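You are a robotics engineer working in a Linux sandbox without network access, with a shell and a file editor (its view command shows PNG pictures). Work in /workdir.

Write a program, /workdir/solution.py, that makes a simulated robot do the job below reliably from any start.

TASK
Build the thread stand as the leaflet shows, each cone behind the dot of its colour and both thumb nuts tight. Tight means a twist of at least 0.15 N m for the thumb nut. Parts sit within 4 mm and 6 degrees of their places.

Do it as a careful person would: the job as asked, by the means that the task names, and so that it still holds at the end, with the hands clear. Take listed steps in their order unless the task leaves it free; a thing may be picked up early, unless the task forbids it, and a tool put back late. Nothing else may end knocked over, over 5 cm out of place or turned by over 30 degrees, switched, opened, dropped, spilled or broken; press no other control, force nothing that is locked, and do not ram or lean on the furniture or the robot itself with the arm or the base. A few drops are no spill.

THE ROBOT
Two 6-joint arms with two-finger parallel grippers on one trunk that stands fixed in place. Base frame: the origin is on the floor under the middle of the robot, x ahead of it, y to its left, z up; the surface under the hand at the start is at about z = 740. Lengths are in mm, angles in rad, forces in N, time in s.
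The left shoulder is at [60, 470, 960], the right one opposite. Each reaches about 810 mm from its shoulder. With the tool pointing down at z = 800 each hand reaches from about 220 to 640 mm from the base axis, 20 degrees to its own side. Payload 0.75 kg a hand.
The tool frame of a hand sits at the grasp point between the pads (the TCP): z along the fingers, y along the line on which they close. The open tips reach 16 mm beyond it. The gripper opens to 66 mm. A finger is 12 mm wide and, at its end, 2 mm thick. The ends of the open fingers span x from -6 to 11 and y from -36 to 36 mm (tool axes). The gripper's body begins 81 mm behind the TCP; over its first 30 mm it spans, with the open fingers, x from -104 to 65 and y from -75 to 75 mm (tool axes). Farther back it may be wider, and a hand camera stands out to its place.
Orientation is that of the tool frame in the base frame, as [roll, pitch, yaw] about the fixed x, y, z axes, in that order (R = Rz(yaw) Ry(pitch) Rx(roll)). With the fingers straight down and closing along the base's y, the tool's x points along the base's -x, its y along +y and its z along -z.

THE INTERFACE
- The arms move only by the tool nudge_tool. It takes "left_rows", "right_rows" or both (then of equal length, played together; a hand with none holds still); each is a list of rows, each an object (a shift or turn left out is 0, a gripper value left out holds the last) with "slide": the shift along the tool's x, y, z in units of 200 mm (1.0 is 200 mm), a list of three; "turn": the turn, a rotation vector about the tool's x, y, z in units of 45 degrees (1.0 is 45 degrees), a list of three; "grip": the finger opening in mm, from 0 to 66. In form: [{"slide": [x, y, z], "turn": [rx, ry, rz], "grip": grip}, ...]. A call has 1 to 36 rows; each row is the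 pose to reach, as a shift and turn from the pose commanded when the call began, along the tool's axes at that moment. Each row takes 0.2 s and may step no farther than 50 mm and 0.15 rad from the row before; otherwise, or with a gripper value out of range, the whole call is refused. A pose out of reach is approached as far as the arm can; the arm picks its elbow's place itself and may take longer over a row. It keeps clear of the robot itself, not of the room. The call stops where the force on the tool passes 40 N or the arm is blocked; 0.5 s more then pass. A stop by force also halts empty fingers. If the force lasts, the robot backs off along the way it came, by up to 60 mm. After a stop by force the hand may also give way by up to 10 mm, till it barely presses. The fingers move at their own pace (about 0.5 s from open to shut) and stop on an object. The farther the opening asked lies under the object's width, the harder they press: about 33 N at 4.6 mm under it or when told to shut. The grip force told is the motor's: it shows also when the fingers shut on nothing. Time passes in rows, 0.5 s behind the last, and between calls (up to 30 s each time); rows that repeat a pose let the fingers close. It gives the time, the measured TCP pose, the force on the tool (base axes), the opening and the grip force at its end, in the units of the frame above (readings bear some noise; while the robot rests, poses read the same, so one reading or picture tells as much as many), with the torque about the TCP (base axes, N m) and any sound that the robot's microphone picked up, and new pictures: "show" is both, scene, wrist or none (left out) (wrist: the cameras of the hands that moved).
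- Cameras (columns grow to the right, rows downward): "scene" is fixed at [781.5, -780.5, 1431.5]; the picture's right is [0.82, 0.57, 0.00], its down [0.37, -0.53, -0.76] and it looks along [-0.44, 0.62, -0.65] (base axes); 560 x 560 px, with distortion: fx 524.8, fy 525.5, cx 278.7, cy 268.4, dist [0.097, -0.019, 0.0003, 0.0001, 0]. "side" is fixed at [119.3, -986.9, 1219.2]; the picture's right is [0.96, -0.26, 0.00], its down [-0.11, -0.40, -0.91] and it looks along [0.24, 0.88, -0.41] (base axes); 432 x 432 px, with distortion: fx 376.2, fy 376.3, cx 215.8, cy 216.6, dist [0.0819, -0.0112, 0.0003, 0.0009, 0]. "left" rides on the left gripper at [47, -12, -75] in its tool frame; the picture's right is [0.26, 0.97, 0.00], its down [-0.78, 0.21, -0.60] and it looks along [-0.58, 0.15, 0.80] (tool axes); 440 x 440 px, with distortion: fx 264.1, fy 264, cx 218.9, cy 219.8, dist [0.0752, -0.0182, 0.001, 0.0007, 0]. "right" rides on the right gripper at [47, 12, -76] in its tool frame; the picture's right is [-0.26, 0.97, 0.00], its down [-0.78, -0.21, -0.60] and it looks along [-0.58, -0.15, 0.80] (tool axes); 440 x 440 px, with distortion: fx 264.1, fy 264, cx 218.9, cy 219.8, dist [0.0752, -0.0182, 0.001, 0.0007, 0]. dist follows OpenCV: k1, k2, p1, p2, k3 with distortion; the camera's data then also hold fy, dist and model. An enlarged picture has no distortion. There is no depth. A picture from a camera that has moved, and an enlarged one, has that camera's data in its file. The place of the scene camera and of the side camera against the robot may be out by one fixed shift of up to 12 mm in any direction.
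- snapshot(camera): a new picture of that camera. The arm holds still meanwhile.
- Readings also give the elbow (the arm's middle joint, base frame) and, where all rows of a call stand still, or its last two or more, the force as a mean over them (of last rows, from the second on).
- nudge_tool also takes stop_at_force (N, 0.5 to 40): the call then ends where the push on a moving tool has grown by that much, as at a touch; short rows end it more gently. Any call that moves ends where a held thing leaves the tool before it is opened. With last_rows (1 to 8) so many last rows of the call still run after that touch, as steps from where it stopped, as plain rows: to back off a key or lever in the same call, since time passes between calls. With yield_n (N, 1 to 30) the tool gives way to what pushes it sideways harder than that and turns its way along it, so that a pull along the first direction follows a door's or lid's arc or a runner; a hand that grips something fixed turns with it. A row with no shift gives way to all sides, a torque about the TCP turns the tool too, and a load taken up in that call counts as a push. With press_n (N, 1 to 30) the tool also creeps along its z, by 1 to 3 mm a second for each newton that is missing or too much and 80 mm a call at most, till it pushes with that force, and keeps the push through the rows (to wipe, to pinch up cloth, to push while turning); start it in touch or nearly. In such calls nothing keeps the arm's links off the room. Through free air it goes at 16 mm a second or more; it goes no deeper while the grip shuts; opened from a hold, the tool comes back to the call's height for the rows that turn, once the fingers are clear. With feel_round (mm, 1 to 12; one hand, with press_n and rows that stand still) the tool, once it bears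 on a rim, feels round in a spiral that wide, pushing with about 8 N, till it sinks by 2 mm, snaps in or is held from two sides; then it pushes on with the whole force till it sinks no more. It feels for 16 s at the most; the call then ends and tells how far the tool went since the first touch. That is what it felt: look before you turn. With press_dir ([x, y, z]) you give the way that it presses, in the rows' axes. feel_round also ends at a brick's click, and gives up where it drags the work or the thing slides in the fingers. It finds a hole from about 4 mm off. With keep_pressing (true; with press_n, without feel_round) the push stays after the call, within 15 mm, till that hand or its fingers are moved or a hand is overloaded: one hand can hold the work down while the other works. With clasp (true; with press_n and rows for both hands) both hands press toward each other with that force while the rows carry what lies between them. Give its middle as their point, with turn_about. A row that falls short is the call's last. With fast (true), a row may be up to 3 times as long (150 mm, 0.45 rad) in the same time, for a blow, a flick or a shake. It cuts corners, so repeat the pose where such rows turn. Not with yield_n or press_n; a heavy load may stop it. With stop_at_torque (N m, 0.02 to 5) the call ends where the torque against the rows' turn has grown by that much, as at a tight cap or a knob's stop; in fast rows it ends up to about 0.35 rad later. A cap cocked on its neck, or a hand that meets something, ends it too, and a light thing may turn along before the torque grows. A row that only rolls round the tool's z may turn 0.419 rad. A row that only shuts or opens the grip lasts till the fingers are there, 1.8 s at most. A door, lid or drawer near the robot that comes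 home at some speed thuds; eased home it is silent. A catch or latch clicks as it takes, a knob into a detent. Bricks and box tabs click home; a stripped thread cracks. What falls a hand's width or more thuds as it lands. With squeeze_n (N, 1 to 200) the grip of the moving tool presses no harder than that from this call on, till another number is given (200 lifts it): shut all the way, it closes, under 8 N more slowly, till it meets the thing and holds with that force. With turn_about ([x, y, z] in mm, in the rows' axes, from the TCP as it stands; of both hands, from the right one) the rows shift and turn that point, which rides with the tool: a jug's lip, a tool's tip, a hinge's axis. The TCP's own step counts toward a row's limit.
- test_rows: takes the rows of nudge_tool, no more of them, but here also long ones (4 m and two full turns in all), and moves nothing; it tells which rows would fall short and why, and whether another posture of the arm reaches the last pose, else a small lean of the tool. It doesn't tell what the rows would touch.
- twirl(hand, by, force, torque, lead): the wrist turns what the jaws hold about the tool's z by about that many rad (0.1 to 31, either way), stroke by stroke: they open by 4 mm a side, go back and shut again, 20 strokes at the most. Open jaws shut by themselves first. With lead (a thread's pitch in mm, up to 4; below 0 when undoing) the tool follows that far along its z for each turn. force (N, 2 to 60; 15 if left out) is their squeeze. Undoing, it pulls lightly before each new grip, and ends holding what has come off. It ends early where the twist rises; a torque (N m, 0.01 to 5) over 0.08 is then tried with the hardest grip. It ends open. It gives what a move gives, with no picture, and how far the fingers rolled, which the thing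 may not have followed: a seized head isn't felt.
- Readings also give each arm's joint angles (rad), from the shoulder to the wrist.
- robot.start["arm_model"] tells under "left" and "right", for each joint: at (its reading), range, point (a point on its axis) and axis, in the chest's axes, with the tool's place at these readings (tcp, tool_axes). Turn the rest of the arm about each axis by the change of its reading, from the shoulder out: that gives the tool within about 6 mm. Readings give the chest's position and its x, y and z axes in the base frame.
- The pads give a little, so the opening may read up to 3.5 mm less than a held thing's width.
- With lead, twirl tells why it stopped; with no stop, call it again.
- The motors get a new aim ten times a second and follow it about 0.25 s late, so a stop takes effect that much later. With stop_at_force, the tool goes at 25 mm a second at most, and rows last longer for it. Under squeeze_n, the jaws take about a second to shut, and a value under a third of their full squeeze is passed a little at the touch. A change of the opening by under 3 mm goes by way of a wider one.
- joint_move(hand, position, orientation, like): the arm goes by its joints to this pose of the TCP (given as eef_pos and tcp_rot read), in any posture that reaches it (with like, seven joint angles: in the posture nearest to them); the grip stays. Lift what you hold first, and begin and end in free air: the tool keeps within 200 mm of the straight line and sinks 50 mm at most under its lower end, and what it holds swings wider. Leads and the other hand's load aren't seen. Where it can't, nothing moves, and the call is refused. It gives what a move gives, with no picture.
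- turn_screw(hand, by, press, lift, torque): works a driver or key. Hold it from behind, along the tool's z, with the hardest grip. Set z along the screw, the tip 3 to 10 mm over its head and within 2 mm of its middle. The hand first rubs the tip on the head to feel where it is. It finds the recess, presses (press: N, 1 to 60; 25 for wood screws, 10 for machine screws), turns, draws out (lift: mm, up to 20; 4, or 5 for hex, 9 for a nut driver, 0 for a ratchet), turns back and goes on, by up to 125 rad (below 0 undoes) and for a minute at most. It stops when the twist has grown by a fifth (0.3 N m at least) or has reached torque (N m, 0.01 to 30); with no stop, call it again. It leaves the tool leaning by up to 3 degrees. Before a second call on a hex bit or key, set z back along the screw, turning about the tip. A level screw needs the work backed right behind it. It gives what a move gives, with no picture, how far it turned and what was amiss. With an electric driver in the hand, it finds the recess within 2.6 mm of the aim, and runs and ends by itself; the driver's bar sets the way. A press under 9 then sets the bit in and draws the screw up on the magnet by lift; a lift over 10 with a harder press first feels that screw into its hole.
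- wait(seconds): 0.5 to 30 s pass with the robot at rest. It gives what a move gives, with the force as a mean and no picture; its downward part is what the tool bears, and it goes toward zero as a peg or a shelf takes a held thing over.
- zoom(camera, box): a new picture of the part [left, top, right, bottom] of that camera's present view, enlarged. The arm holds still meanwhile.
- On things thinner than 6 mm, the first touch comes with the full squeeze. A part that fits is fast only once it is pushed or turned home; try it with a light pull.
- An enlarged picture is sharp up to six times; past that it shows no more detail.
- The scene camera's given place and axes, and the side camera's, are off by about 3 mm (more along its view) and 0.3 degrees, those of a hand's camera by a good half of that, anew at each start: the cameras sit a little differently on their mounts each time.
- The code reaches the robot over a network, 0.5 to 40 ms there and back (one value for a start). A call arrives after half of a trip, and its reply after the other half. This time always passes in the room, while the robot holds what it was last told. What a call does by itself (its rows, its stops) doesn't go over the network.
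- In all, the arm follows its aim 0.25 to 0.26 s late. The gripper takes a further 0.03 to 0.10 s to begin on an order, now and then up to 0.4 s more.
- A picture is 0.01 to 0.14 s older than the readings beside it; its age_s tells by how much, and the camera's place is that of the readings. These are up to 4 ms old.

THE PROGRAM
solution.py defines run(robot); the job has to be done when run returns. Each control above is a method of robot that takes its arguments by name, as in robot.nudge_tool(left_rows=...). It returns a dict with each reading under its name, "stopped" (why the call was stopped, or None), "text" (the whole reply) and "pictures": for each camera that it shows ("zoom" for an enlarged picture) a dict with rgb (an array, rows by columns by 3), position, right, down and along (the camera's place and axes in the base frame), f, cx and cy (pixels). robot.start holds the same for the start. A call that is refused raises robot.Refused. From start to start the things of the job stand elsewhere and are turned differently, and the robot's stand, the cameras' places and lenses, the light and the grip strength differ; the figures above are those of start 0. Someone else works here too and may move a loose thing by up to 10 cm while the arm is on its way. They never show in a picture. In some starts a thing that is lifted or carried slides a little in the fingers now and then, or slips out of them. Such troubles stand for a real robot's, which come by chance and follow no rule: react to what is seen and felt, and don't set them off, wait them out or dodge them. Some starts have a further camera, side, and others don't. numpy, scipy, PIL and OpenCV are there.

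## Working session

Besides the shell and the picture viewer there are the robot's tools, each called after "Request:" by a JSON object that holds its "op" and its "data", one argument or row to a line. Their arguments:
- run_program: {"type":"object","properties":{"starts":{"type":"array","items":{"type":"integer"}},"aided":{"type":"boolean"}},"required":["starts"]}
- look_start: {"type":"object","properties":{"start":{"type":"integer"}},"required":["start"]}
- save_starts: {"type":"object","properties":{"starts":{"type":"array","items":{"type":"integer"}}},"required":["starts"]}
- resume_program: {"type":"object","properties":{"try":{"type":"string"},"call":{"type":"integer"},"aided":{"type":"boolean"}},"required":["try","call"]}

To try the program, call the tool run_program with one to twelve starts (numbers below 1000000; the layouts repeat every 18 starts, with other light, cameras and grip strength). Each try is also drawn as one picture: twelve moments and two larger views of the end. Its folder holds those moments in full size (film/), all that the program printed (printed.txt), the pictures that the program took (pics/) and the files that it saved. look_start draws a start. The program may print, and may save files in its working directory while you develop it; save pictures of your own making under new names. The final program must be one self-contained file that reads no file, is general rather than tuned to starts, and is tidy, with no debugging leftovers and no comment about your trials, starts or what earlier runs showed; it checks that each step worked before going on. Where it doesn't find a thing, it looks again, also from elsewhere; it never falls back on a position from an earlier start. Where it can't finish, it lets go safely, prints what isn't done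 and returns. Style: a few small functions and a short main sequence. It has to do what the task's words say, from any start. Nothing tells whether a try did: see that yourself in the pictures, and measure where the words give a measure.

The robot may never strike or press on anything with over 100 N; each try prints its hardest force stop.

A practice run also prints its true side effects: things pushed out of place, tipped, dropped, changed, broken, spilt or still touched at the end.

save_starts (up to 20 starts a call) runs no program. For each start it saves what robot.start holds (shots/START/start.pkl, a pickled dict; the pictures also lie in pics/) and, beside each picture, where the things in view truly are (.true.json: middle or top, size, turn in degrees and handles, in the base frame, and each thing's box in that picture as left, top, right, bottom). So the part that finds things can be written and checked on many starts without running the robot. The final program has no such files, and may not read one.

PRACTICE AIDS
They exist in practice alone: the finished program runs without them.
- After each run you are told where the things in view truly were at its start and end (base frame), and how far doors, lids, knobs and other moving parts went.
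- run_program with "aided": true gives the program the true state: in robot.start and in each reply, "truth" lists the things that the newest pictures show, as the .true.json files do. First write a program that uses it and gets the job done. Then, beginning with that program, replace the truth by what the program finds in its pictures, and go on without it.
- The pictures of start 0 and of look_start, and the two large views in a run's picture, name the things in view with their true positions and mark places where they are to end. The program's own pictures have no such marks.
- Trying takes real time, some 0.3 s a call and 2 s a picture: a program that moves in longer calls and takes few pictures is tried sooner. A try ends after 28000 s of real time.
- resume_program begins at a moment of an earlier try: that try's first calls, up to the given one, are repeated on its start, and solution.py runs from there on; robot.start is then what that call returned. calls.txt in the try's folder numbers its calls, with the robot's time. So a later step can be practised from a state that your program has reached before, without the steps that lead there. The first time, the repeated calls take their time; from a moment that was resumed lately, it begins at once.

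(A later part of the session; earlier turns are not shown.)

View /workdir/tmp/a.png

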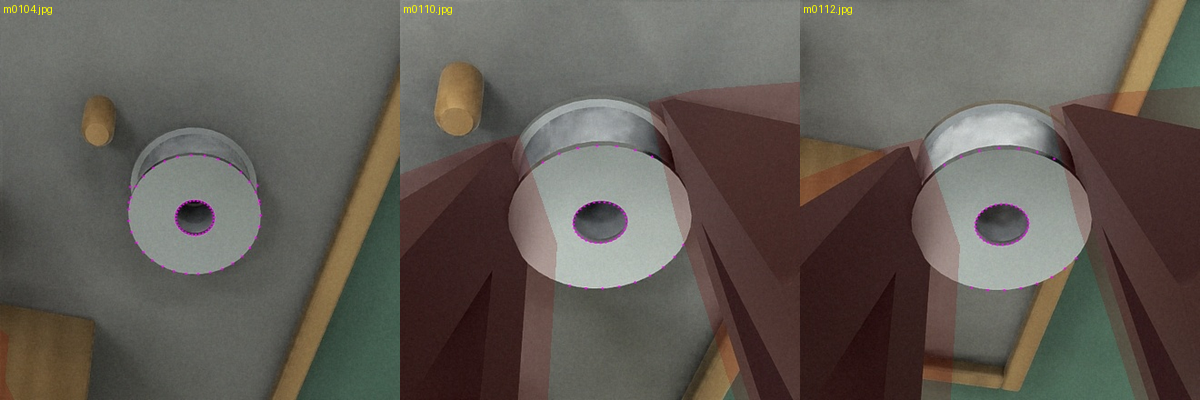

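```bash
cd /workdir && ls && wc -l src/* dev/* && cat src/10_geom.py src/20_vision.py
```

```text
dev
pics
runs
shots
solution.py
src
start0
tmp
  135 src/10_geom.py
  220 src/20_vision.py
  241 src/30_models.py
  154 src/40_arm.py
  126 src/50_world.py
  116 src/60_plan.py
  180 src/70_skills.py
   25 src/80_main.py
   31 dev/base0.py
    2 dev/build.sh
   28 dev/devhead.py
   20 dev/dry.py
   86 dev/fit0.py
   34 dev/kin0.py
   30 dev/lib.py
   26 dev/off.py
   10 dev/tail_a.py
   50 dev/tail_close.py
   45 dev/tail_survey.py
 1559 total
"""Builds the thread stand in the leaflet's order.

Bobbin, dishes, holders, cones, posts, guide bar, thumb nuts. The hand cameras
find every part by fitting its outline, and the stand's base doubles as the
target on which both arms are calibrated. Lengths are in mm and angles in rad;
a pose is a 4 x 4 matrix, and a part's frame sits in the middle of its foot.
"""
import itertools
from dataclasses import dataclass, field

import cv2
import numpy as np
from numpy import pi, radians
from numpy.linalg import inv, norm
from scipy.ndimage import gaussian_filter1d
from scipy.spatial.transform import Rotation


class Trouble(Exception):
    """A step did not work."""


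# ---------------------------------------------------------------- geometry

def shift(point):
    pose = np.tile(np.eye(4), np.shape(point)[:-1] + (1, 1))
    pose[..., :3, 3] = point
    return pose


def up(height):
    return shift(np.multiply.outer(height, [0, 0, 1]))


def spin(axis, angle):
    """Turn about the x, y or z axis (0, 1, 2)."""
    pose = np.tile(np.eye(4), np.shape(angle) + (1, 1))
    i, j = (axis + 1) % 3, (axis + 2) % 3
    pose[..., i, i] = pose[..., j, j] = np.cos(angle)
    pose[..., j, i] = np.sin(angle)
    pose[..., i, j] = -pose[..., j, i]
    return pose


def twist(step):
    """Pose from a shift and a rotation vector."""
    pose = shift(step[..., :3])
    pose[..., :3, :3] = Rotation.from_rotvec(step[..., 3:]).as_matrix()
    return pose


def untwist(pose):
    return np.concatenate([pose[..., :3, 3], Rotation.from_matrix(pose[..., :3, :3]).as_rotvec()], -1)


def put(pose, points):
    """Points of a frame in its parent's frame."""
    points = np.asarray(points, float)
    if points.ndim == 1:
        return pose[..., :3, :3] @ points + pose[..., :3, 3]
    return points @ np.swapaxes(pose[..., :3, :3], -1, -2) + pose[..., None, :3, 3]


def between(start, end, spacing=15.0):
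    """Poses on the straight way from one pose to another, without the first."""
    step = untwist(inv(start) @ end)
    count = int(max(norm(step[:3]), 150 * norm(step[3:])) / spacing) + 1
    return start @ twist(np.outer(np.arange(1, count + 1) / count, step))


def heading(pose):
    return np.arctan2(-pose[0, 1], pose[1, 1])


def slant(pose):
    return np.arccos(np.clip(pose[2, 2], -1, 1))


def apart(a, b):
    """Level distance between two poses."""
    return norm(a[..., :2, 3] - b[..., :2, 3], axis=-1)


def pointing(yaw, lean):
    """Fingers down; a negative lean swings the hand's camera over the fingertips."""
    return spin(2, yaw) @ spin(1, pi - np.asarray(lean))


# -------------------------------------------------------------- kinematics

SIDES = {'right': -1, 'left': 1}
UPPER_ARM, FOREARM, HAND, ELBOW_BEND = 305.87, 300.0, 199.72, 0.196
JOINT_LOW = np.array([-2.0, -1.5, 0.52, -2.6, 0.3, -2.93])
JOINT_HIGH = np.array([2.0, 1.17, 2.75, 2.6, 2.1, 2.93])


def shoulder(side):
    return np.array([60.0, 470.0 * SIDES[side], 960.0])


def links(side, q):
    """Poses of elbow, wrist and tool."""
    elbow = shift(shoulder(side)) @ spin(2, q[..., 0]) @ spin(1, q[..., 1] + ELBOW_BEND) @ up(UPPER_ARM)
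    wrist = elbow @ spin(1, q[..., 2] - ELBOW_BEND) @ up(FOREARM)
    return elbow, wrist, wrist @ spin(2, q[..., 3]) @ spin(1, q[..., 4]) @ spin(2, q[..., 5]) @ up(HAND)


def forward(side, q):
    return links(side, np.asarray(q))[2]


def inverse(side, tool):
    """Joint angles for tool poses, falling short of far ones; `reachable` tells which of them hold."""
    wrist = put(tool, [0, 0, -HAND]) - shoulder(side)
    span = norm(wrist, axis=-1)
    bend = np.arccos(np.clip((span ** 2 - UPPER_ARM ** 2 - FOREARM ** 2) / (2 * UPPER_ARM * FOREARM), -1, 0.95))
    waist = np.arctan2(wrist[..., 1], wrist[..., 0])
    lift = np.arccos(wrist[..., 2] / span) - np.arctan2(FOREARM * np.sin(bend), UPPER_ARM + FOREARM * np.cos(bend))
    rest = spin(1, -lift - bend) @ spin(2, -waist) @ tool
    return np.stack([waist, lift - ELBOW_BEND, bend + ELBOW_BEND, np.arctan2(rest[..., 1, 2], rest[..., 0, 2]),
                     np.arccos(np.clip(rest[..., 2, 2], -1, 1)), np.arctan2(rest[..., 2, 1], -rest[..., 2, 0])], -1)


def reachable(q):
    return ((q > JOINT_LOW) & (q < JOINT_HIGH)).all(-1)


def weight_torque(q):
    """Torque of the arm's own weight on each joint, in N m."""
    nudged = np.asarray(q)[..., None, :] + np.vstack([np.zeros(6), 1e-4 * np.eye(6)])
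    elbow, wrist, tool = links('right', nudged)
    energy = 9.81e-3 * (0.96 * elbow[..., 2, 3] + 0.43 * wrist[..., 2, 3] + 0.9 * put(tool, [-12, 0, -105])[..., 2])
    return (energy[..., :1] - energy[..., 1:]) / 1e-4


# ------------------------------------------------------------------ vision

class View:
    """An undistorted picture with the camera's place."""

    def __init__(self, picture):
        self.image = picture['rgb'].astype(np.float32)
        self.size = len(self.image)
        self.lens = np.array([[picture['f'], 0, picture['cx']], [0, picture['f'], picture['cy']], [0, 0, 1]])
        self.pose = shift(picture['position'])
        axes = np.array([picture['right'], picture['down'], picture['along']]).T
        self.pose[:3, :3] = Rotation.from_matrix(axes).as_matrix()
        self.covered = np.zeros(self.image.shape[:2], np.uint8)
        self.joints = None

    def project(self, points):
        rays = put(inv(self.pose), points) @ self.lens.T
        return rays[..., :2] / np.maximum(rays[..., 2:], 1.0)

    def scale(self, point):
        """Pixels per mm at a point."""
        return self.lens[0, 0] / max(put(inv(self.pose), point)[2], 20.0)

    def sample(self, pixels, image=None):
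        grid = np.clip(pixels, -9, 9999).astype(np.float32).reshape(len(pixels), -1, 2)
        image = self.image if image is None else image
        values = cv2.remap(image, grid, None, cv2.INTER_LINEAR, borderMode=cv2.BORDER_REPLICATE)
        return values.reshape(pixels.shape[:-1] + image.shape[2:])

    def shows(self, pixels):
        return (pixels.min(-1) > 3) & (pixels.max(-1) < self.size - 4) & (self.sample(pixels, self.covered) == 0)

    def without(self, bodies):
        """This view with convex bodies, given by their corners, masked out."""
        view = object.__new__(View)
        view.__dict__.update(self.__dict__, covered=self.covered.copy())
        for corners in bodies:
            ahead = corners[put(inv(self.pose), corners)[:, 2] > 8]
            if len(ahead) > 2:
                cv2.fillConvexPoly(view.covered, cv2.convexHull(self.project(ahead).astype(np.int32)), 255)
        return view

    def plan(self, corner, size, step):
        """The picture as it falls on a level rectangle, and where that is seen."""
        camera = self.lens @ inv(self.pose)[:3]
        warp = np.c_[camera[:, :2] * step, camera @ np.r_[corner, 1]]
        size = tuple(int(n / step) for n in size)
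        flags = cv2.WARP_INVERSE_MAP | cv2.INTER_LINEAR
        seen = cv2.warpPerspective(255 - self.covered, warp, size, flags=flags) == 255
        seen &= np.add.outer(warp[2, 1] * np.arange(size[1]), warp[2, 0] * np.arange(size[0])) + warp[2, 2] > 0
        return cv2.warpPerspective(self.image, warp, size, flags=flags), seen


# An outline is an array with one row for each edge point: place, direction and
# shade (1 if the picture is lighter to the left of the direction, -1 if darker).

def arc(centre, radius, shade, count=32, start=0.0, span=2 * pi):
    angle = start + (np.arange(count) + 0.5) / count * span
    cos, sin, zero = np.cos(angle), np.sin(angle), np.zeros(count)
    return np.c_[centre + radius * np.c_[cos, sin, zero], -sin, cos, zero, zero + shade]


def line(start, end, shade, count):
    way = np.subtract(end, start)
    return np.c_[start + np.outer((np.arange(count) + 0.5) / count, way), np.tile([*way / norm(way), shade], (count, 1))]


def rectangle(centre, half_x, half_y, shade, spacing, corner=0.0):
    edges = []
    for k in range(4):
        a, b = (half_y, half_x) if k % 2 else (half_x, half_y)
        frame = shift(centre) @ spin(2, k * pi / 2)
        edges.append(line(*put(frame, [[a, corner - b, 0], [a, b - corner, 0]]), shade, int(2 * b / spacing)))
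        if corner > 2:
            edges.append(arc(put(frame, [a - corner, b - corner, 0]), corner, shade, 5, k * pi / 2, pi / 2))
    return np.vstack(edges)


def flanks(solid, eye, shade, count):
    """The two silhouette lines of an upright frustum (x, y, r0, z0, r1, z1)."""
    x, y, r0, z0, r1, z1 = solid
    ratio = (r0 + (r1 - r0) * (eye[2] - z0) / (z1 - z0)) / max(np.hypot(eye[0] - x, eye[1] - y), 1e-6)
    if abs(ratio) >= 1:
        return np.zeros((0, 7))
    edges = []
    for side in (1, -1):
        frame = shift([x, y, 0]) @ spin(2, np.arctan2(eye[1] - y, eye[0] - x) + side * np.arccos(ratio))
        edges.append(line(*put(frame, [[r0, 0, z0], [r1, 0, z1]])[::side], shade, count))
    return np.vstack(edges)


def facing(edges, eye):
    """Which points of a level, anticlockwise outline have their wall towards the eye."""
    return (eye[0] - edges[:, 0]) * edges[:, 4] > (eye[1] - edges[:, 1]) * edges[:, 3]


def unhidden(edges, eye, solids):
    """The edge points that no upright frustum hides from the eye."""
    x, y, r0, z0, r1, z1 = np.array(solids, float).T
    px, py, pz = edges[:, :3].T[..., None]
    dx, dy, dz = (eye - edges[:, :3]).T[..., None]
    enter, leave = np.sort([(z0 + 0.1 - pz) / dz, (z1 - 0.1 - pz) / dz], 0).clip(0, 1)
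    slope = (r1 - r0) / (z1 - z0)
    radius, growth = r0 - 0.2 + slope * (pz - z0), slope * dz
    a = dx ** 2 + dy ** 2 - growth ** 2
    b = (px - x) * dx + (py - y) * dy - radius * growth
    c = (px - x) ** 2 + (py - y) ** 2 - radius ** 2
    t = np.array([enter, leave, np.clip(-b / np.maximum(a, 1e-9), enter, leave)])
    return edges[~((enter < leave) & (((a * t + 2 * b) * t + c).min(0) < 0)).any(1)]


def projected(view, shape, pose):
    """Those points of a shape's outline that are in view: rows, pixels and normals to their left."""
    edges = shape(put(inv(pose), view.pose[:3, 3]))
    pixels = view.project(put(pose, edges[:, :3]))
    along = view.project(put(pose, edges[:, :3] + 0.1 * edges[:, 3:6])) - pixels
    normals = along[:, ::-1] * [1, -1] / (norm(along, axis=1, keepdims=True) + 1e-9)
    keep = view.shows(pixels)
    return edges[keep], pixels[keep], normals[keep]


def find_edges(view, pixels, normals, shades, reach):
    """The likeliest edge along each normal, and whether there is one."""
    across = np.arange(-reach - 3, reach + 3.1, 0.5)
    grid = (pixels[:, None, None] + across[:, None, None] * normals[:, None, None]
            + np.linspace(-2, 2, 4)[:, None] * (normals[:, ::-1] * [1, -1])[:, None, None])
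    profile = 20 * np.sqrt(view.sample(grid).mean(2) + 4)
    slope = 2 * gaussian_filter1d(profile, 1.6, axis=1, order=1)
    strength = norm(slope, axis=2) * (slope.sum(2) * shades[:, None] >= 0)
    before, peak, after = strength[:, 5:-7], strength[:, 6:-6], strength[:, 7:-5]
    merit = peak * (peak >= before) * (peak >= after) * np.exp(-(across[6:-6] / reach) ** 2)
    best = np.arange(len(pixels)), merit.argmax(1)
    fine = 0.25 * (before - after)[best] / np.minimum((before - 2 * peak + after)[best], -1e-6)
    found = pixels + (across[6:-6][best[1]] + fine.clip(-0.5, 0.5))[:, None] * normals
    return found, (merit[best] > 0) & (peak[best] > 4) & view.shows(found)


@dataclass
class Match:
    pose: np.ndarray
    share: float = 0.0      # of the outline in view, how much lies on an edge
    count: int = 0
    information: np.ndarray = None


def fit(view, shape, start, slack, reaches):
    """Moves a shape onto the picture's edges; slack is the start's spread in mm and degrees."""
    prior = np.diag(np.r_[slack[:3], radians(slack[3:])] ** -2.0)
    probes = np.vstack([np.zeros(6), np.diag([1e-2] * 3 + [1e-4] * 3)])
    step = np.zeros(6)
    for reach in reaches:
        edges, pixels, normals = projected(view, shape, start @ twist(step))
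        if len(edges) < 8:
            return Match(start)
        found, good = find_edges(view, pixels, normals, edges[:, 6], reach)
        for _ in range(5):
            misses = ((view.project(put(start @ twist(step + probes), edges[:, :3])) - found) * normals).sum(-1)
            slopes = (misses[1:] - misses[0]) / probes.sum(0)[:, None]
            weights = good / (1 + (5 * misses[0] / reach) ** 2) / (reach / 4) ** 2
            information = (slopes * weights) @ slopes.T
            step -= np.linalg.solve(information + prior, (slopes * weights) @ misses[0] + prior @ step)
    close = good & (abs(misses[0]) < 0.4 * reaches[-1])
    return Match(start @ twist(step), close.mean(), int(close.sum()), information)


def best_of(view, shape, poses, blur=1.0):
    """Of poses that lie close together, the one whose outline follows the picture's edges best."""
    middle = poses[len(poses) // 2]
    edges, _, normals = projected(view, shape, middle)
    if len(edges) < 8:
        return middle
    image = cv2.GaussianBlur(20 * np.sqrt(view.image + 4), (0, 0), blur)
    pixels = view.project(put(poses, edges[:, :3]))
    across, along = (view.sample(pixels + blur * way, image) - view.sample(pixels - blur * way, image)
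                     for way in (normals, normals[:, ::-1] * [1, -1]))
    power, stray = (across ** 2).sum(-1), (along ** 2).sum(-1)
    merit = (power * (across.sum(-1) * edges[:, 6] >= 0) - stray) / (power + stray + 150)
    return poses[(merit * view.shows(pixels)).sum(1).argmax()]


def around(pose, radius, count=11):
    """Poses on a level grid around a pose."""
    steps = np.linspace(-radius, radius, count)
    return shift([(x, y, 0) for x in steps for y in steps]) @ pose


def ring_response(image, seen, rings):
    """How well concentric circles (radius in pixels, shade) match around each pixel of a plan."""
    image = cv2.GaussianBlur(20 * np.sqrt(image + 4), (0, 0), 0.8)
    dx, dy = (cv2.Sobel(image, -1, *order, scale=1 / 4) for order in ((1, 0), (0, 1)))
    xx, xy, yy = (dx * dx).sum(2), (dx * dy).sum(2), (dy * dy).sum(2)
    gain = cv2.erode(seen.astype(np.float32), np.ones((5, 5))) / (xx + yy + 100)
    total = 0
    for radius, shade in rings:
        y, x = np.mgrid[-int(radius) - 2:int(radius) + 3, -int(radius) - 2:int(radius) + 3]
        band, angle = np.exp(-(np.hypot(x, y) - radius) ** 2), np.arctan2(y, x) * (1 if shade else 2)
        if shade:
            cos, sin = (-shade * d.sum(2) * np.sqrt(gain / 3) for d in (dx, dy))
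        else:
            cos, sin = (xx - yy) * gain, 2 * xy * gain
        total += (cv2.filter2D(cos, -1, band * np.cos(angle)) + cv2.filter2D(sin, -1, band * np.sin(angle))) / band.sum()
    return total / len(rings)


def best_rectangle(feature, corner, step, patches):
    """Best level pose, lying roughly crosswise, for weighted patches (x, y, half x, half y, weight) on a plan."""
    half = int(max(np.hypot(abs(x) + a, abs(y) + b) for x, y, a, b, _ in patches) / step) + 2
    rows, columns = np.mgrid[-half:half + 1, -half:half + 1] * step
    results = []
    for yaw in radians(np.arange(-126, -53, 2)):
        u, v = columns * np.cos(yaw) + rows * np.sin(yaw), rows * np.cos(yaw) - columns * np.sin(yaw)
        kernel = sum(weight * np.clip(np.minimum(a - abs(u - x), b - abs(v - y)) / step + 0.5, 0, 1)
                     for x, y, a, b, weight in patches)
        response = cv2.filter2D(feature.astype(np.float32), -1, kernel / kernel.clip(0).sum(),
                                borderType=cv2.BORDER_CONSTANT)
        _, merit, _, (column, row) = cv2.minMaxLoc(response)
        results.append((merit, shift(corner + step * np.array([column, row, 0])) @ spin(2, yaw)))
    return max(results, key=lambda result: result[0])[1]
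```

```bash
cd /workdir && cat src/30_models.py src/40_arm.py
```

```text
# ------------------------------------------------------------------- parts

TABLE, PLATE, SPINDLE_TOP, PIN_TOP, SOCKET_TOP = 740.0, 16.0, 101.0, 36.0, 45.6
TRAY_FLOOR, TRAY_RIM, LEAFLET_SLOPE = 6.0, 12.0, radians(55)
SPINDLES = [(x, 11.0) for x in (109.5, 36.5, -36.5, -109.5)]
SOCKETS = [(160.0, 11.0), (-160.0, 11.0)]
PIN, DOT_ROW = (0.0, -37.0), -40.0
BASE_SOLIDS = ([(*at, 4, PLATE, 4, SPINDLE_TOP) for at in SPINDLES] + [(*PIN, 2.6, PLATE, 2.6, PIN_TOP)]
               + [(*at, 15, PLATE, 15, SOCKET_TOP) for at in SOCKETS])
HUES = {'red': 357, 'yellow': 44, 'green': 132, 'blue': 228}


def box(pose, half_x, half_y, low, high, corner=0.0):
    """A body with rounded upright edges: its middle's pose, its half sizes and the rounding."""
    return pose @ up((low + high) / 2), np.array([half_x, half_y, (high - low) / 2]), corner


def corners(body, margin=0.0):
    pose, half, corner = body
    ring = arc((0, 0, 0), 1.03, 0, 12)[:, :2]
    ring = np.sign(ring) * (half[:2] - corner) + ring * (corner + margin)
    return put(pose, [(*xy, side * (half[2] + margin)) for xy in ring for side in (1, -1)])


def block_outline(eye, half_x, half_y, low, high, spacing):
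    top, foot = (rectangle((0, 0, z), half_x, half_y, 0, spacing, 1.0) for z in (high, low))
    edges = [top[facing(top, eye) | (eye[2] > high)], foot[facing(foot, eye)]]
    for i, j in itertools.product((1, -1), repeat=2):
        if i * eye[0] > half_x or j * eye[1] > half_y:
            edges.append(line((i * half_x, j * half_y, low), (i * half_x, j * half_y, high), 0, int(high - low) // 6))
    return np.vstack(edges)


def grips(height, leans, depth=10.0):
    """Tool poses that take a part at a height on its axis, so far beyond the TCP."""
    return up(height) @ pointing(0, radians(leans)) @ up(-depth)


class Round:
    """A kind of turned part. It is made of frustums (r0, z0, r1, z1) and shows circles (radius, z, shade),
    the top face's two first. Tone is the range of that face's brightness against the ground, width what
    the fingers span, and the grips come in the order of preference."""
    turns = spin(2, radians(np.arange(0, 360, 15)))

    def __init__(self, name, solids, rings, tone, width, grips):
        self.name, self.rings, self.tone, self.width, self.grips = name, rings, tone, width, grips
        self.solids = [(0, 0, *solid) for solid in solids]
        self.height, self.radius = solids[-1][3], max(solid[0] for solid in solids)
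        self.spheres, self.bodies = [], []
        for r0, z0, r1, z1 in solids:
            cuts = np.linspace((r0, z0), (r1, z1), 2 + int(r0 - r1) // 2)
            for (radius, low), (_, high) in zip(cuts, cuts[1:]):
                self.bodies.append(box(np.eye(4), radius, radius, low, high, radius))
                self.spheres.append((0, 0, high, radius))

    def outline(self, eye):
        edges = [arc((0, 0, z), radius, shade) for radius, z, shade in self.rings]
        edges += [flanks(solid, eye, 0, int(solid[5] - solid[3]) // 4) for solid in self.solids]
        return unhidden(np.vstack(edges), eye, self.solids)


class Post:
    name, height, radius, width = 'post', 220.0, 8.5, 12.0
    bodies = [box(np.eye(4), 6, 6, 0, 200), box(np.eye(4), 3, 3, 200, 220, 3)]
    spheres = [(0, 0, z, 10) for z in range(5, 200, 15)]
    turns = spin(2, radians([0, 90, 180, 270]))
    grips = grips(172, [0, -7, 7, -14, 12])

    @staticmethod
    def outline(eye):
        stud = (0, 0, 2.85, 200, 2.85, 219)
        edges = [block_outline(eye, 5.9, 5.9, 0, 200, 1.5), flanks(stud, eye, 0, 10)]
        return unhidden(np.vstack(edges), eye, [stud])


class Bar:
    name, height, radius, width = 'guide bar', 8.0, 172.0, 22.0
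    bodies = [box(np.eye(4), 172, 11, 0, 8)]
    spheres = [(x, 0, 4, 13) for x in range(-165, 166, 15)]

    @staticmethod
    def outline(eye):
        edges = [block_outline(eye, 172, 11, 0, 8, 4)] + [arc((x, 0, 8), 4, 0, 24) for x, _ in SOCKETS]
        return np.vstack(edges + [arc((x, 0, 8), 7.25, 0, 20) for x, _ in SPINDLES])


LEANS = [0, -10, 10, -20, 20, -30, 30, -40, 40, -50, 50, -60]
BOBBIN = Round('bobbin', [(10.4, 0, 10.4, 9.5)], [(3, 9.5, -1), (10.4, 9.5, 0)], (0.85, 9), 20.8, grips(8, LEANS))
NUT = Round('thumb nut', [(8, 0, 8, 5), (12, 5, 12, 15)], [(3.2, 15, -1), (12, 15, 0), (11.7, 5, -1)],
            (0, 0.85), 24, grips(10.5, LEANS))
DISH = Round('dish', [(34.2, 0, 34.2, 6), (9, 6, 9, 18)], [(4.4, 18, -1), (9, 18, 0), (34.2, 6, 0), (31.9, 6, -1)],
             (0, 1.25), 18, grips(11.5, LEANS))
HOLDER = Round('holder', [(22.7, 0, 17, 40)], [(4.8, 40, -1), (16.6, 40, 1), (22.2, 0, 0)],
               (1.25, 9), 39, grips(24, LEANS))
CONE = Round('cone', [(29.5, 0, 29.5, 7), (29.6, 7, 21.9, 97), (14, 97, 13.7, 112)],
             [(10.7, 112, -1), (13.7, 112, 1), (21.9, 97, 0)], (1.1, 9), 47, grips(80, LEANS))
POST, BAR = Post(), Bar()


@dataclass(eq=False)
class Part:
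    kind: object
    pose: np.ndarray
    colour: str = None
    seated: bool = False

    @property
    def bodies(self):
        return [(self.pose @ pose, half, corner) for pose, half, corner in self.kind.bodies]

    @property
    def top(self):
        return put(self.pose, [0, 0, self.kind.height])


def base_outline(eye):
    rim = rectangle((0, 0, 0), 177, 55, 1, 7, 14.4)
    rim[:, 2] = np.where(facing(rim, eye), PLATE - 11.8, PLATE - 1.1)
    edges = [rim] + [arc((x, DOT_ROW, PLATE + 0.2), 7.25, -1, 20) for x, _ in SPINDLES]
    edges += [flanks((x, y, 3.95, PLATE + 4, 3.95, SPINDLE_TOP - 5), eye, 0, 10) for x, y in SPINDLES]
    edges += [rectangle((x, y, SOCKET_TOP), 6.4, 6.4, -1, 3, 1.5) for x, y in SOCKETS]
    return unhidden(np.vstack(edges), eye, BASE_SOLIDS)


def colour_at(view, points):
    """Median colour of those points that are in view, or None."""
    pixels = view.project(points)
    shown = view.shows(pixels)
    return np.median(view.sample(pixels)[shown], 0) if shown.mean() > 0.3 else None


def colour_name(rgb):
    if rgb is None or np.ptp(rgb) < 0.25 * rgb.max():
        return None
    hue = cv2.cvtColor(np.float32([[rgb]]), cv2.COLOR_RGB2HSV)[0, 0, 0]
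    return min(HUES, key=lambda name: abs((hue - HUES[name] + 180) % 360 - 180))


def dot_colours(view, base):
    white = colour_at(view, put(base, line((-150, -20, PLATE), (150, -20, PLATE), 0, 30)[:, :3]))
    dots = [colour_at(view, put(base, arc((x, DOT_ROW, PLATE), 3, 0, 8)[:, :3])) for x, _ in SPINDLES]
    return [None if dot is None or white is None else colour_name(dot / white) for dot in dots]


def greenness(image):
    return (2 * image[..., 1] - image[..., 0] - image[..., 2]) / (image.sum(-1) + 10)


def find_base(view):
    """The base in a wide view: a pale plate on the green mat, with four dots."""
    corner = np.array([200, -350, TABLE + PLATE])
    image, seen = view.plan(corner, (450, 800), 4)
    pose = best_rectangle((2 * pale(image) - 1) * seen, corner, 4, [(0, 0, 177, 55, 3), (0, 0, 197, 75, -2)])
    matches = [fit(view, base_outline, pose @ spin(2, turn), [20, 20, 20, 4, 4, 4], [20, 14, 9, 5, 3, 2])
               for turn in (0, pi)]
    return max(matches, key=lambda match: match.count)


def wooden(image):
    red, green, blue = image.transpose(2, 0, 1)
    return (red > 1.15 * green) & (green > 1.22 * blue) & (green < 2.2 * blue)


def pale(image):
    return (greenness(image) < 0.07) & (image.mean(2) > 0.5 * np.percentile(image, 97))


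def pink(image):
    red, green, blue = image.transpose(2, 0, 1)
    return (red > 1.3 * green) & (blue > 0.97 * green) & (red < 2.2 * green)


def find_pattern(views, test, corner, size, step, patches):
    """The pose at which weighted patches best cover what passes a colour test."""
    plans = [view.plan(corner, size, step) for view in views]
    feature = sum(test(image) * seen for image, seen in plans) / np.maximum(sum(seen for _, seen in plans), 1)
    return best_rectangle(feature, corner, step, patches)


def best_fit(views, shape, pose, slack, reaches):
    return max((fit(view, shape, pose, slack, reaches) for view in views), key=lambda match: match.count)


def find_tray(views, side):
    corner = (170, 340 * SIDES[side] - 300, TABLE + TRAY_RIM)
    patches = [(0, 0, 123, 165, -0.3), (0, 0, 118, 160, 1.3), (0, 0, 112, 154, -1.3), (0, 0, 107, 149, 0.3)]
    pose = find_pattern(views, wooden, corner, (560, 600), 2, patches) @ up(-TRAY_RIM)
    rims = np.vstack([rectangle((0, 0, TRAY_RIM), 118, 160, 1, 8), rectangle((0, 0, TRAY_RIM), 113, 155, -1, 8)])
    return best_fit(views, lambda eye: rims, pose, [3, 3, 0.01, 0.01, 0.01, 1], [3, 2, 2]).pose


def find_wall(views):
    """The frame of the mat's left edge, with x towards the mat."""
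    return find_pattern(views, lambda image: greenness(image) > 0.1, (300, 450, TABLE), (450, 500), 5,
                        [(20, 0, 20, 150, 1), (-40, 0, 40, 150, -1)])


def find_leaflet(views):
    """The frame of the leaning sheet's middle."""
    patches = [(0, 0, 210, 40, 2), (0, -12, 235, 52, -1)]
    pose = find_pattern(views, pale, (500, -400, TABLE + 10), (350, 900), 5, patches)
    pose = pose @ shift([0, -40, 0]) @ spin(0, LEAFLET_SLOPE) @ shift([0, 148.5, 0])
    sheet = rectangle((0, 0, 0), 210, 148.5, 1, 10)
    return best_fit(views, lambda eye: sheet, pose, [10, 10, 10, 0.3, 2, 2], [14, 9, 5, 3]).pose


def find_bar(views):
    patches = [(x, 0, size, size, weight) for x, _ in SPINDLES for size, weight in ((7, 1.3), (14, -0.3))]
    pose = find_pattern(views, pink, (170, -350, TABLE + 28), (450, 800), 2.5, patches)
    return best_fit(views, BAR.outline, pose @ up(-8), [4, 4, 2, 0.1, 0.1, 2], [7, 5, 3, 2])


def looks_right(view, kind, pose):
    """Whether the top face has this kind's brightness and no colour."""
    face = colour_at(view, put(pose, arc((0, 0, kind.height), (kind.rings[0][0] + kind.rings[1][0]) / 2, 0)[:, :3]))
    ground = colour_at(view, put(pose, arc((0, 0, 0), kind.radius + 14, 0)[:, :3]))
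    if face is None or ground is None:
        return False
    return kind.tone[0] < face.sum() / (ground.sum() + 1) < kind.tone[1] and np.ptp(face) < 0.33 * face.max()


def find_round(view, kind, corner, size):
    """Upright parts of a kind in a level rectangle of the table."""
    step = min(kind.rings[1][0] / 8, (kind.rings[1][0] - kind.rings[0][0]) / 2.6)
    corner = np.array([*corner, TABLE + 3 + kind.height])
    image, seen = view.plan(corner, size, step)
    if not seen.any():
        return []
    left, top, width, height = cv2.boundingRect(seen.astype(np.uint8))
    window = np.s_[top:top + height, left:left + width]
    response = ring_response(image[window], seen[window], [(radius / step, shade) for radius, _, shade in kind.rings[:2]])
    peaks = np.argwhere((response > 0.52) & (response == cv2.dilate(response, np.ones((15, 15)))))
    matches = []
    for row, column in sorted(peaks, key=lambda peak: -response[tuple(peak)])[:10]:
        pose = shift(corner + [step * (left + column), step * (top + row), -kind.height])
        match = fit(view, kind.outline, pose, [3, 3, 3, 0.01, 0.01, 0.01], [4, 3, 2])
        if match.share * response[row, column] > 0.46 and match.count > 40 and looks_right(view, kind, match.pose):
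            matches.append(match)
    return matches


# --------------------------------------------------------------------- arm

SAG = radians([0, 0.135, 0.11, 0.5, 0.4, 0])                # per N m of weight
FRICTION = radians([0.14, 0.1, 0.12, 0.24, 0.3, 0.25])      # how far a joint trails its aim
LOAD_FRICTION = radians([0, 0.09, 0.1, 0.1, 0.1, 0])        # more of that per N m
BACKLASH = radians([0.02, 0.01, 0.04, 0.05, 0.05, 0.07])
OPEN = 66.0
FINGER_SPHERES = [(4.5, 1, 15, 1.2), (6.5, 3, 6, 2.3), (9, 5.7, -5, 3.3), (11, 9, -16, 5), (13, 12, -28, 7),
                  (17, 17, -43, 10), (12, 17, -60, 11)]
HAND_SPHERES = [(0, y, -90, 21) for y in range(-57, 58, 19)] + [
    (15, 0, -94, 22), (-15, 0, -94, 22), (54, 14, -86, 15), (54, -14, -86, 15), (40, 0, -108, 20),
    (-80, 0, -120, 36), (-50, 0, -128, 28), (0, 0, -135, 38), (0, 0, -168, 38)]


class Arm:
    """One arm. Its joint angles are the readings plus the calibrated offsets."""

    def __init__(self, robot, side):
        self.robot, self.side = robot, side
        self.errors = np.zeros(14)      # joint offsets, camera mount, flex of shoulder and elbow
        self.reading, self.play, self.way = None, np.zeros(6), np.zeros(6)
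        self.trim = np.zeros((2, 6))    # learnt additions to sag and friction
        self.note(robot.start)
        self.aim = self.read_pose
        self.start_view = View(robot.start['pictures'][side])
        self.mount = inv(self.read_pose) @ self.start_view.pose
        self.load = self.hold = None    # the part in the fingers and its pose in the tool's frame

    def note(self, reply):
        self.reply = reply
        self.gap = reply[self.side + '_finger_gap']
        self.read_pose = shift(reply[self.side + '_eef_pos'])
        self.read_pose[:3, :3] = Rotation.from_euler('xyz', reply[self.side + '_tcp_rot']).as_matrix()
        before, self.reading = self.reading, inverse(self.side, self.read_pose)
        if reply['stopped']:
            self.aim = forward(self.side, self.reading - SAG * weight_torque(self.reading))
        if before is not None:
            self.play = np.clip(self.play + before - self.reading, -BACKLASH, BACKLASH)

    def offsets(self, q, errors=None):
        errors = self.errors if errors is None else errors
        return errors[:6] + weight_torque(q) * np.r_[0, errors[12:], 0, 0, 0]

    @property
    def q(self):
        return self.reading + self.play + self.offsets(self.reading)

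    @property
    def tool(self):
        return forward(self.side, self.q)

    def camera(self, joints, errors):
        return forward(self.side, joints + self.offsets(joints, errors)) @ self.mount @ twist(errors[6:12])

    def look(self, point, width):
        """A picture enlarged to so many mm around a point."""
        whole = self.start_view
        whole.pose = self.camera(self.reading + self.play, self.errors)
        half = np.clip(whole.scale(point) * width / 2 / whole.size, 1 / 12, 1 / 2)
        middle = np.clip(whole.project(point) / whole.size, half, 1 - half)
        return self.picture(np.r_[middle - half, middle + half])

    def picture(self, box=(0, 0, 1, 1)):
        """A picture from this hand, with the fingers masked out."""
        box = np.multiply(box, self.start_view.size).round().tolist()
        view = View(self.robot.zoom(camera=self.side, box=box)['pictures']['zoom'])
        view.joints = self.reading + self.play
        view.pose = self.camera(view.joints, self.errors)
        finger = np.array([(side * x, self.gap / 2 + y, z) for side in (1, -1) for x, y, z in
                           [(8, -1.5, 18.5), (8, 4, 18.5), (28, 5, -42), (28, 29, -42), (20, 7, -70), (20, 29, -70)]])
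        return view.without([put(self.tool, finger * [1, side, 1]) for side in (1, -1)])

    def spheres(self, q, gap):
        """Centres and radii of spheres that fill the hand, its load and the forearm."""
        hand = HAND_SPHERES + [(x * across, (gap / 2 + y) * side, z, radius) for x, y, z, radius in FINGER_SPHERES
                               for across in (-1, 0, 1) for side in (1, -1)]
        if self.load:
            hand += [(*put(self.hold, sphere[:3]), sphere[3]) for sphere in self.load.kind.spheres]
        hand = np.array(hand)
        _, wrist, tool = links(self.side, q)
        forearm = put(wrist, [(0, 0, -z) for z in range(0, 250, 50)])
        return np.concatenate([put(tool, hand[:, :3]), forearm], -2), np.r_[hand[:, 3], [38] * 5]

    def lengths(self, path):
        """How many plain rows each stretch of a joint path takes."""
        steps = np.linspace([self.q, *path[:-1]], path, 9)
        poses = forward(self.side, steps)
        moves = untwist((inv(poses[:-1]) @ poses[1:]).reshape(-1, 4, 4)).reshape(8, -1, 2, 3)
        return np.maximum(8 * (norm(moves, axis=-1) / [45, 0.14]).max((0, 2)), abs(steps[-1] - steps[0]).max(1) / 0.2)

    def aims(self, path, counts):
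        """Poses to command so that the soft joints follow a path; the last comes twice."""
        steps = np.vstack([np.linspace(a, b, count + 1)[1:] for a, b, count in zip([self.q, *path], path, counts)])
        steps, ways = np.vstack([steps, steps[-1]]), [np.zeros(6)]
        for change in np.diff([self.q, *steps], axis=0):
            ways.append(np.clip(ways[-1] + change / radians(0.08), -1, 1))
        ways, self.way, torque = np.array(ways[1:]), ways[-1], weight_torque(steps)
        lead = ways * (FRICTION + LOAD_FRICTION * abs(torque) + self.trim[1]) - SAG * torque + self.trim[0]
        return forward(self.side, steps - self.offsets(steps) + ways * BACKLASH + lead)

    def learn(self, goal):
        """Trims the allowance for sag and friction by where the joints came to rest."""
        miss = np.clip(goal - self.q, -0.015, 0.015) * (abs(self.way) > 0.9)
        self.trim = np.clip(self.trim + [0.4 * miss, 0.2 * miss * self.way], -0.03, 0.03)

    def rows(self, aims, grip=None):
        """Rows for nudge_tool that lead through these poses."""
        steps = untwist(inv(self.aim) @ aims)
        self.aim = aims[-1]
        return [{'slide': (step[:3] / 200).tolist(), 'turn': (step[3:] / (pi / 4)).tolist(),
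                 **({} if grip is None else {'grip': float(grip)})} for step in steps]


def send(aims, grip=None, **options):
    """Commands one or both arms through poses."""
    arm, poses = next(iter(aims.items()))
    for first in range(0, len(poses), 36):
        rows = {arm.side + '_rows': arm.rows(aims[arm][first:first + 36], grip) for arm in aims}
        reply = arm.robot.nudge_tool(**rows, **options)
        for arm in aims:
            arm.note(reply)
        if reply['stopped']:
            raise Trouble(reply['stopped'])


def set_fingers(arms, grip):
    send({arm: arm.aim[None] for arm in arms}, grip)


def follow(paths, grip=None, pace=2.0, free=True):
    """Leads one or both arms along joint paths, in step."""
    counts = (np.max([arm.lengths(path) for arm, path in paths.items()], 0) / pace).astype(int) + 1
    send({arm: arm.aims(path, counts) for arm, path in paths.items()}, grip, fast=True)
    if free:
        for arm, path in paths.items():
            arm.learn(path[-1])


def glide(tools, grip=None, pace=0.5, free=True):
    """Takes one or both tools straight to poses."""
    paths = {arm: inverse(arm.side, between(arm.tool, tool)) for arm, tool in tools.items()}
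    count = min(len(path) for path in paths.values())
    follow({arm: path[-count:] for arm, path in paths.items()}, grip, pace, free)


def steer(tools, tolerance, grip=None, point=(0, 0, 10), tries=5):
    """Glides and corrects until a point of each tool is within a tolerance."""
    for _ in range(tries):
        glide(tools, grip)
        log('steer', [put(tool, point) - put(arm.tool, point) for arm, tool in tools.items()])
        if all(norm(put(tool, point) - put(arm.tool, point)) < tolerance for arm, tool in tools.items()):
            break
```

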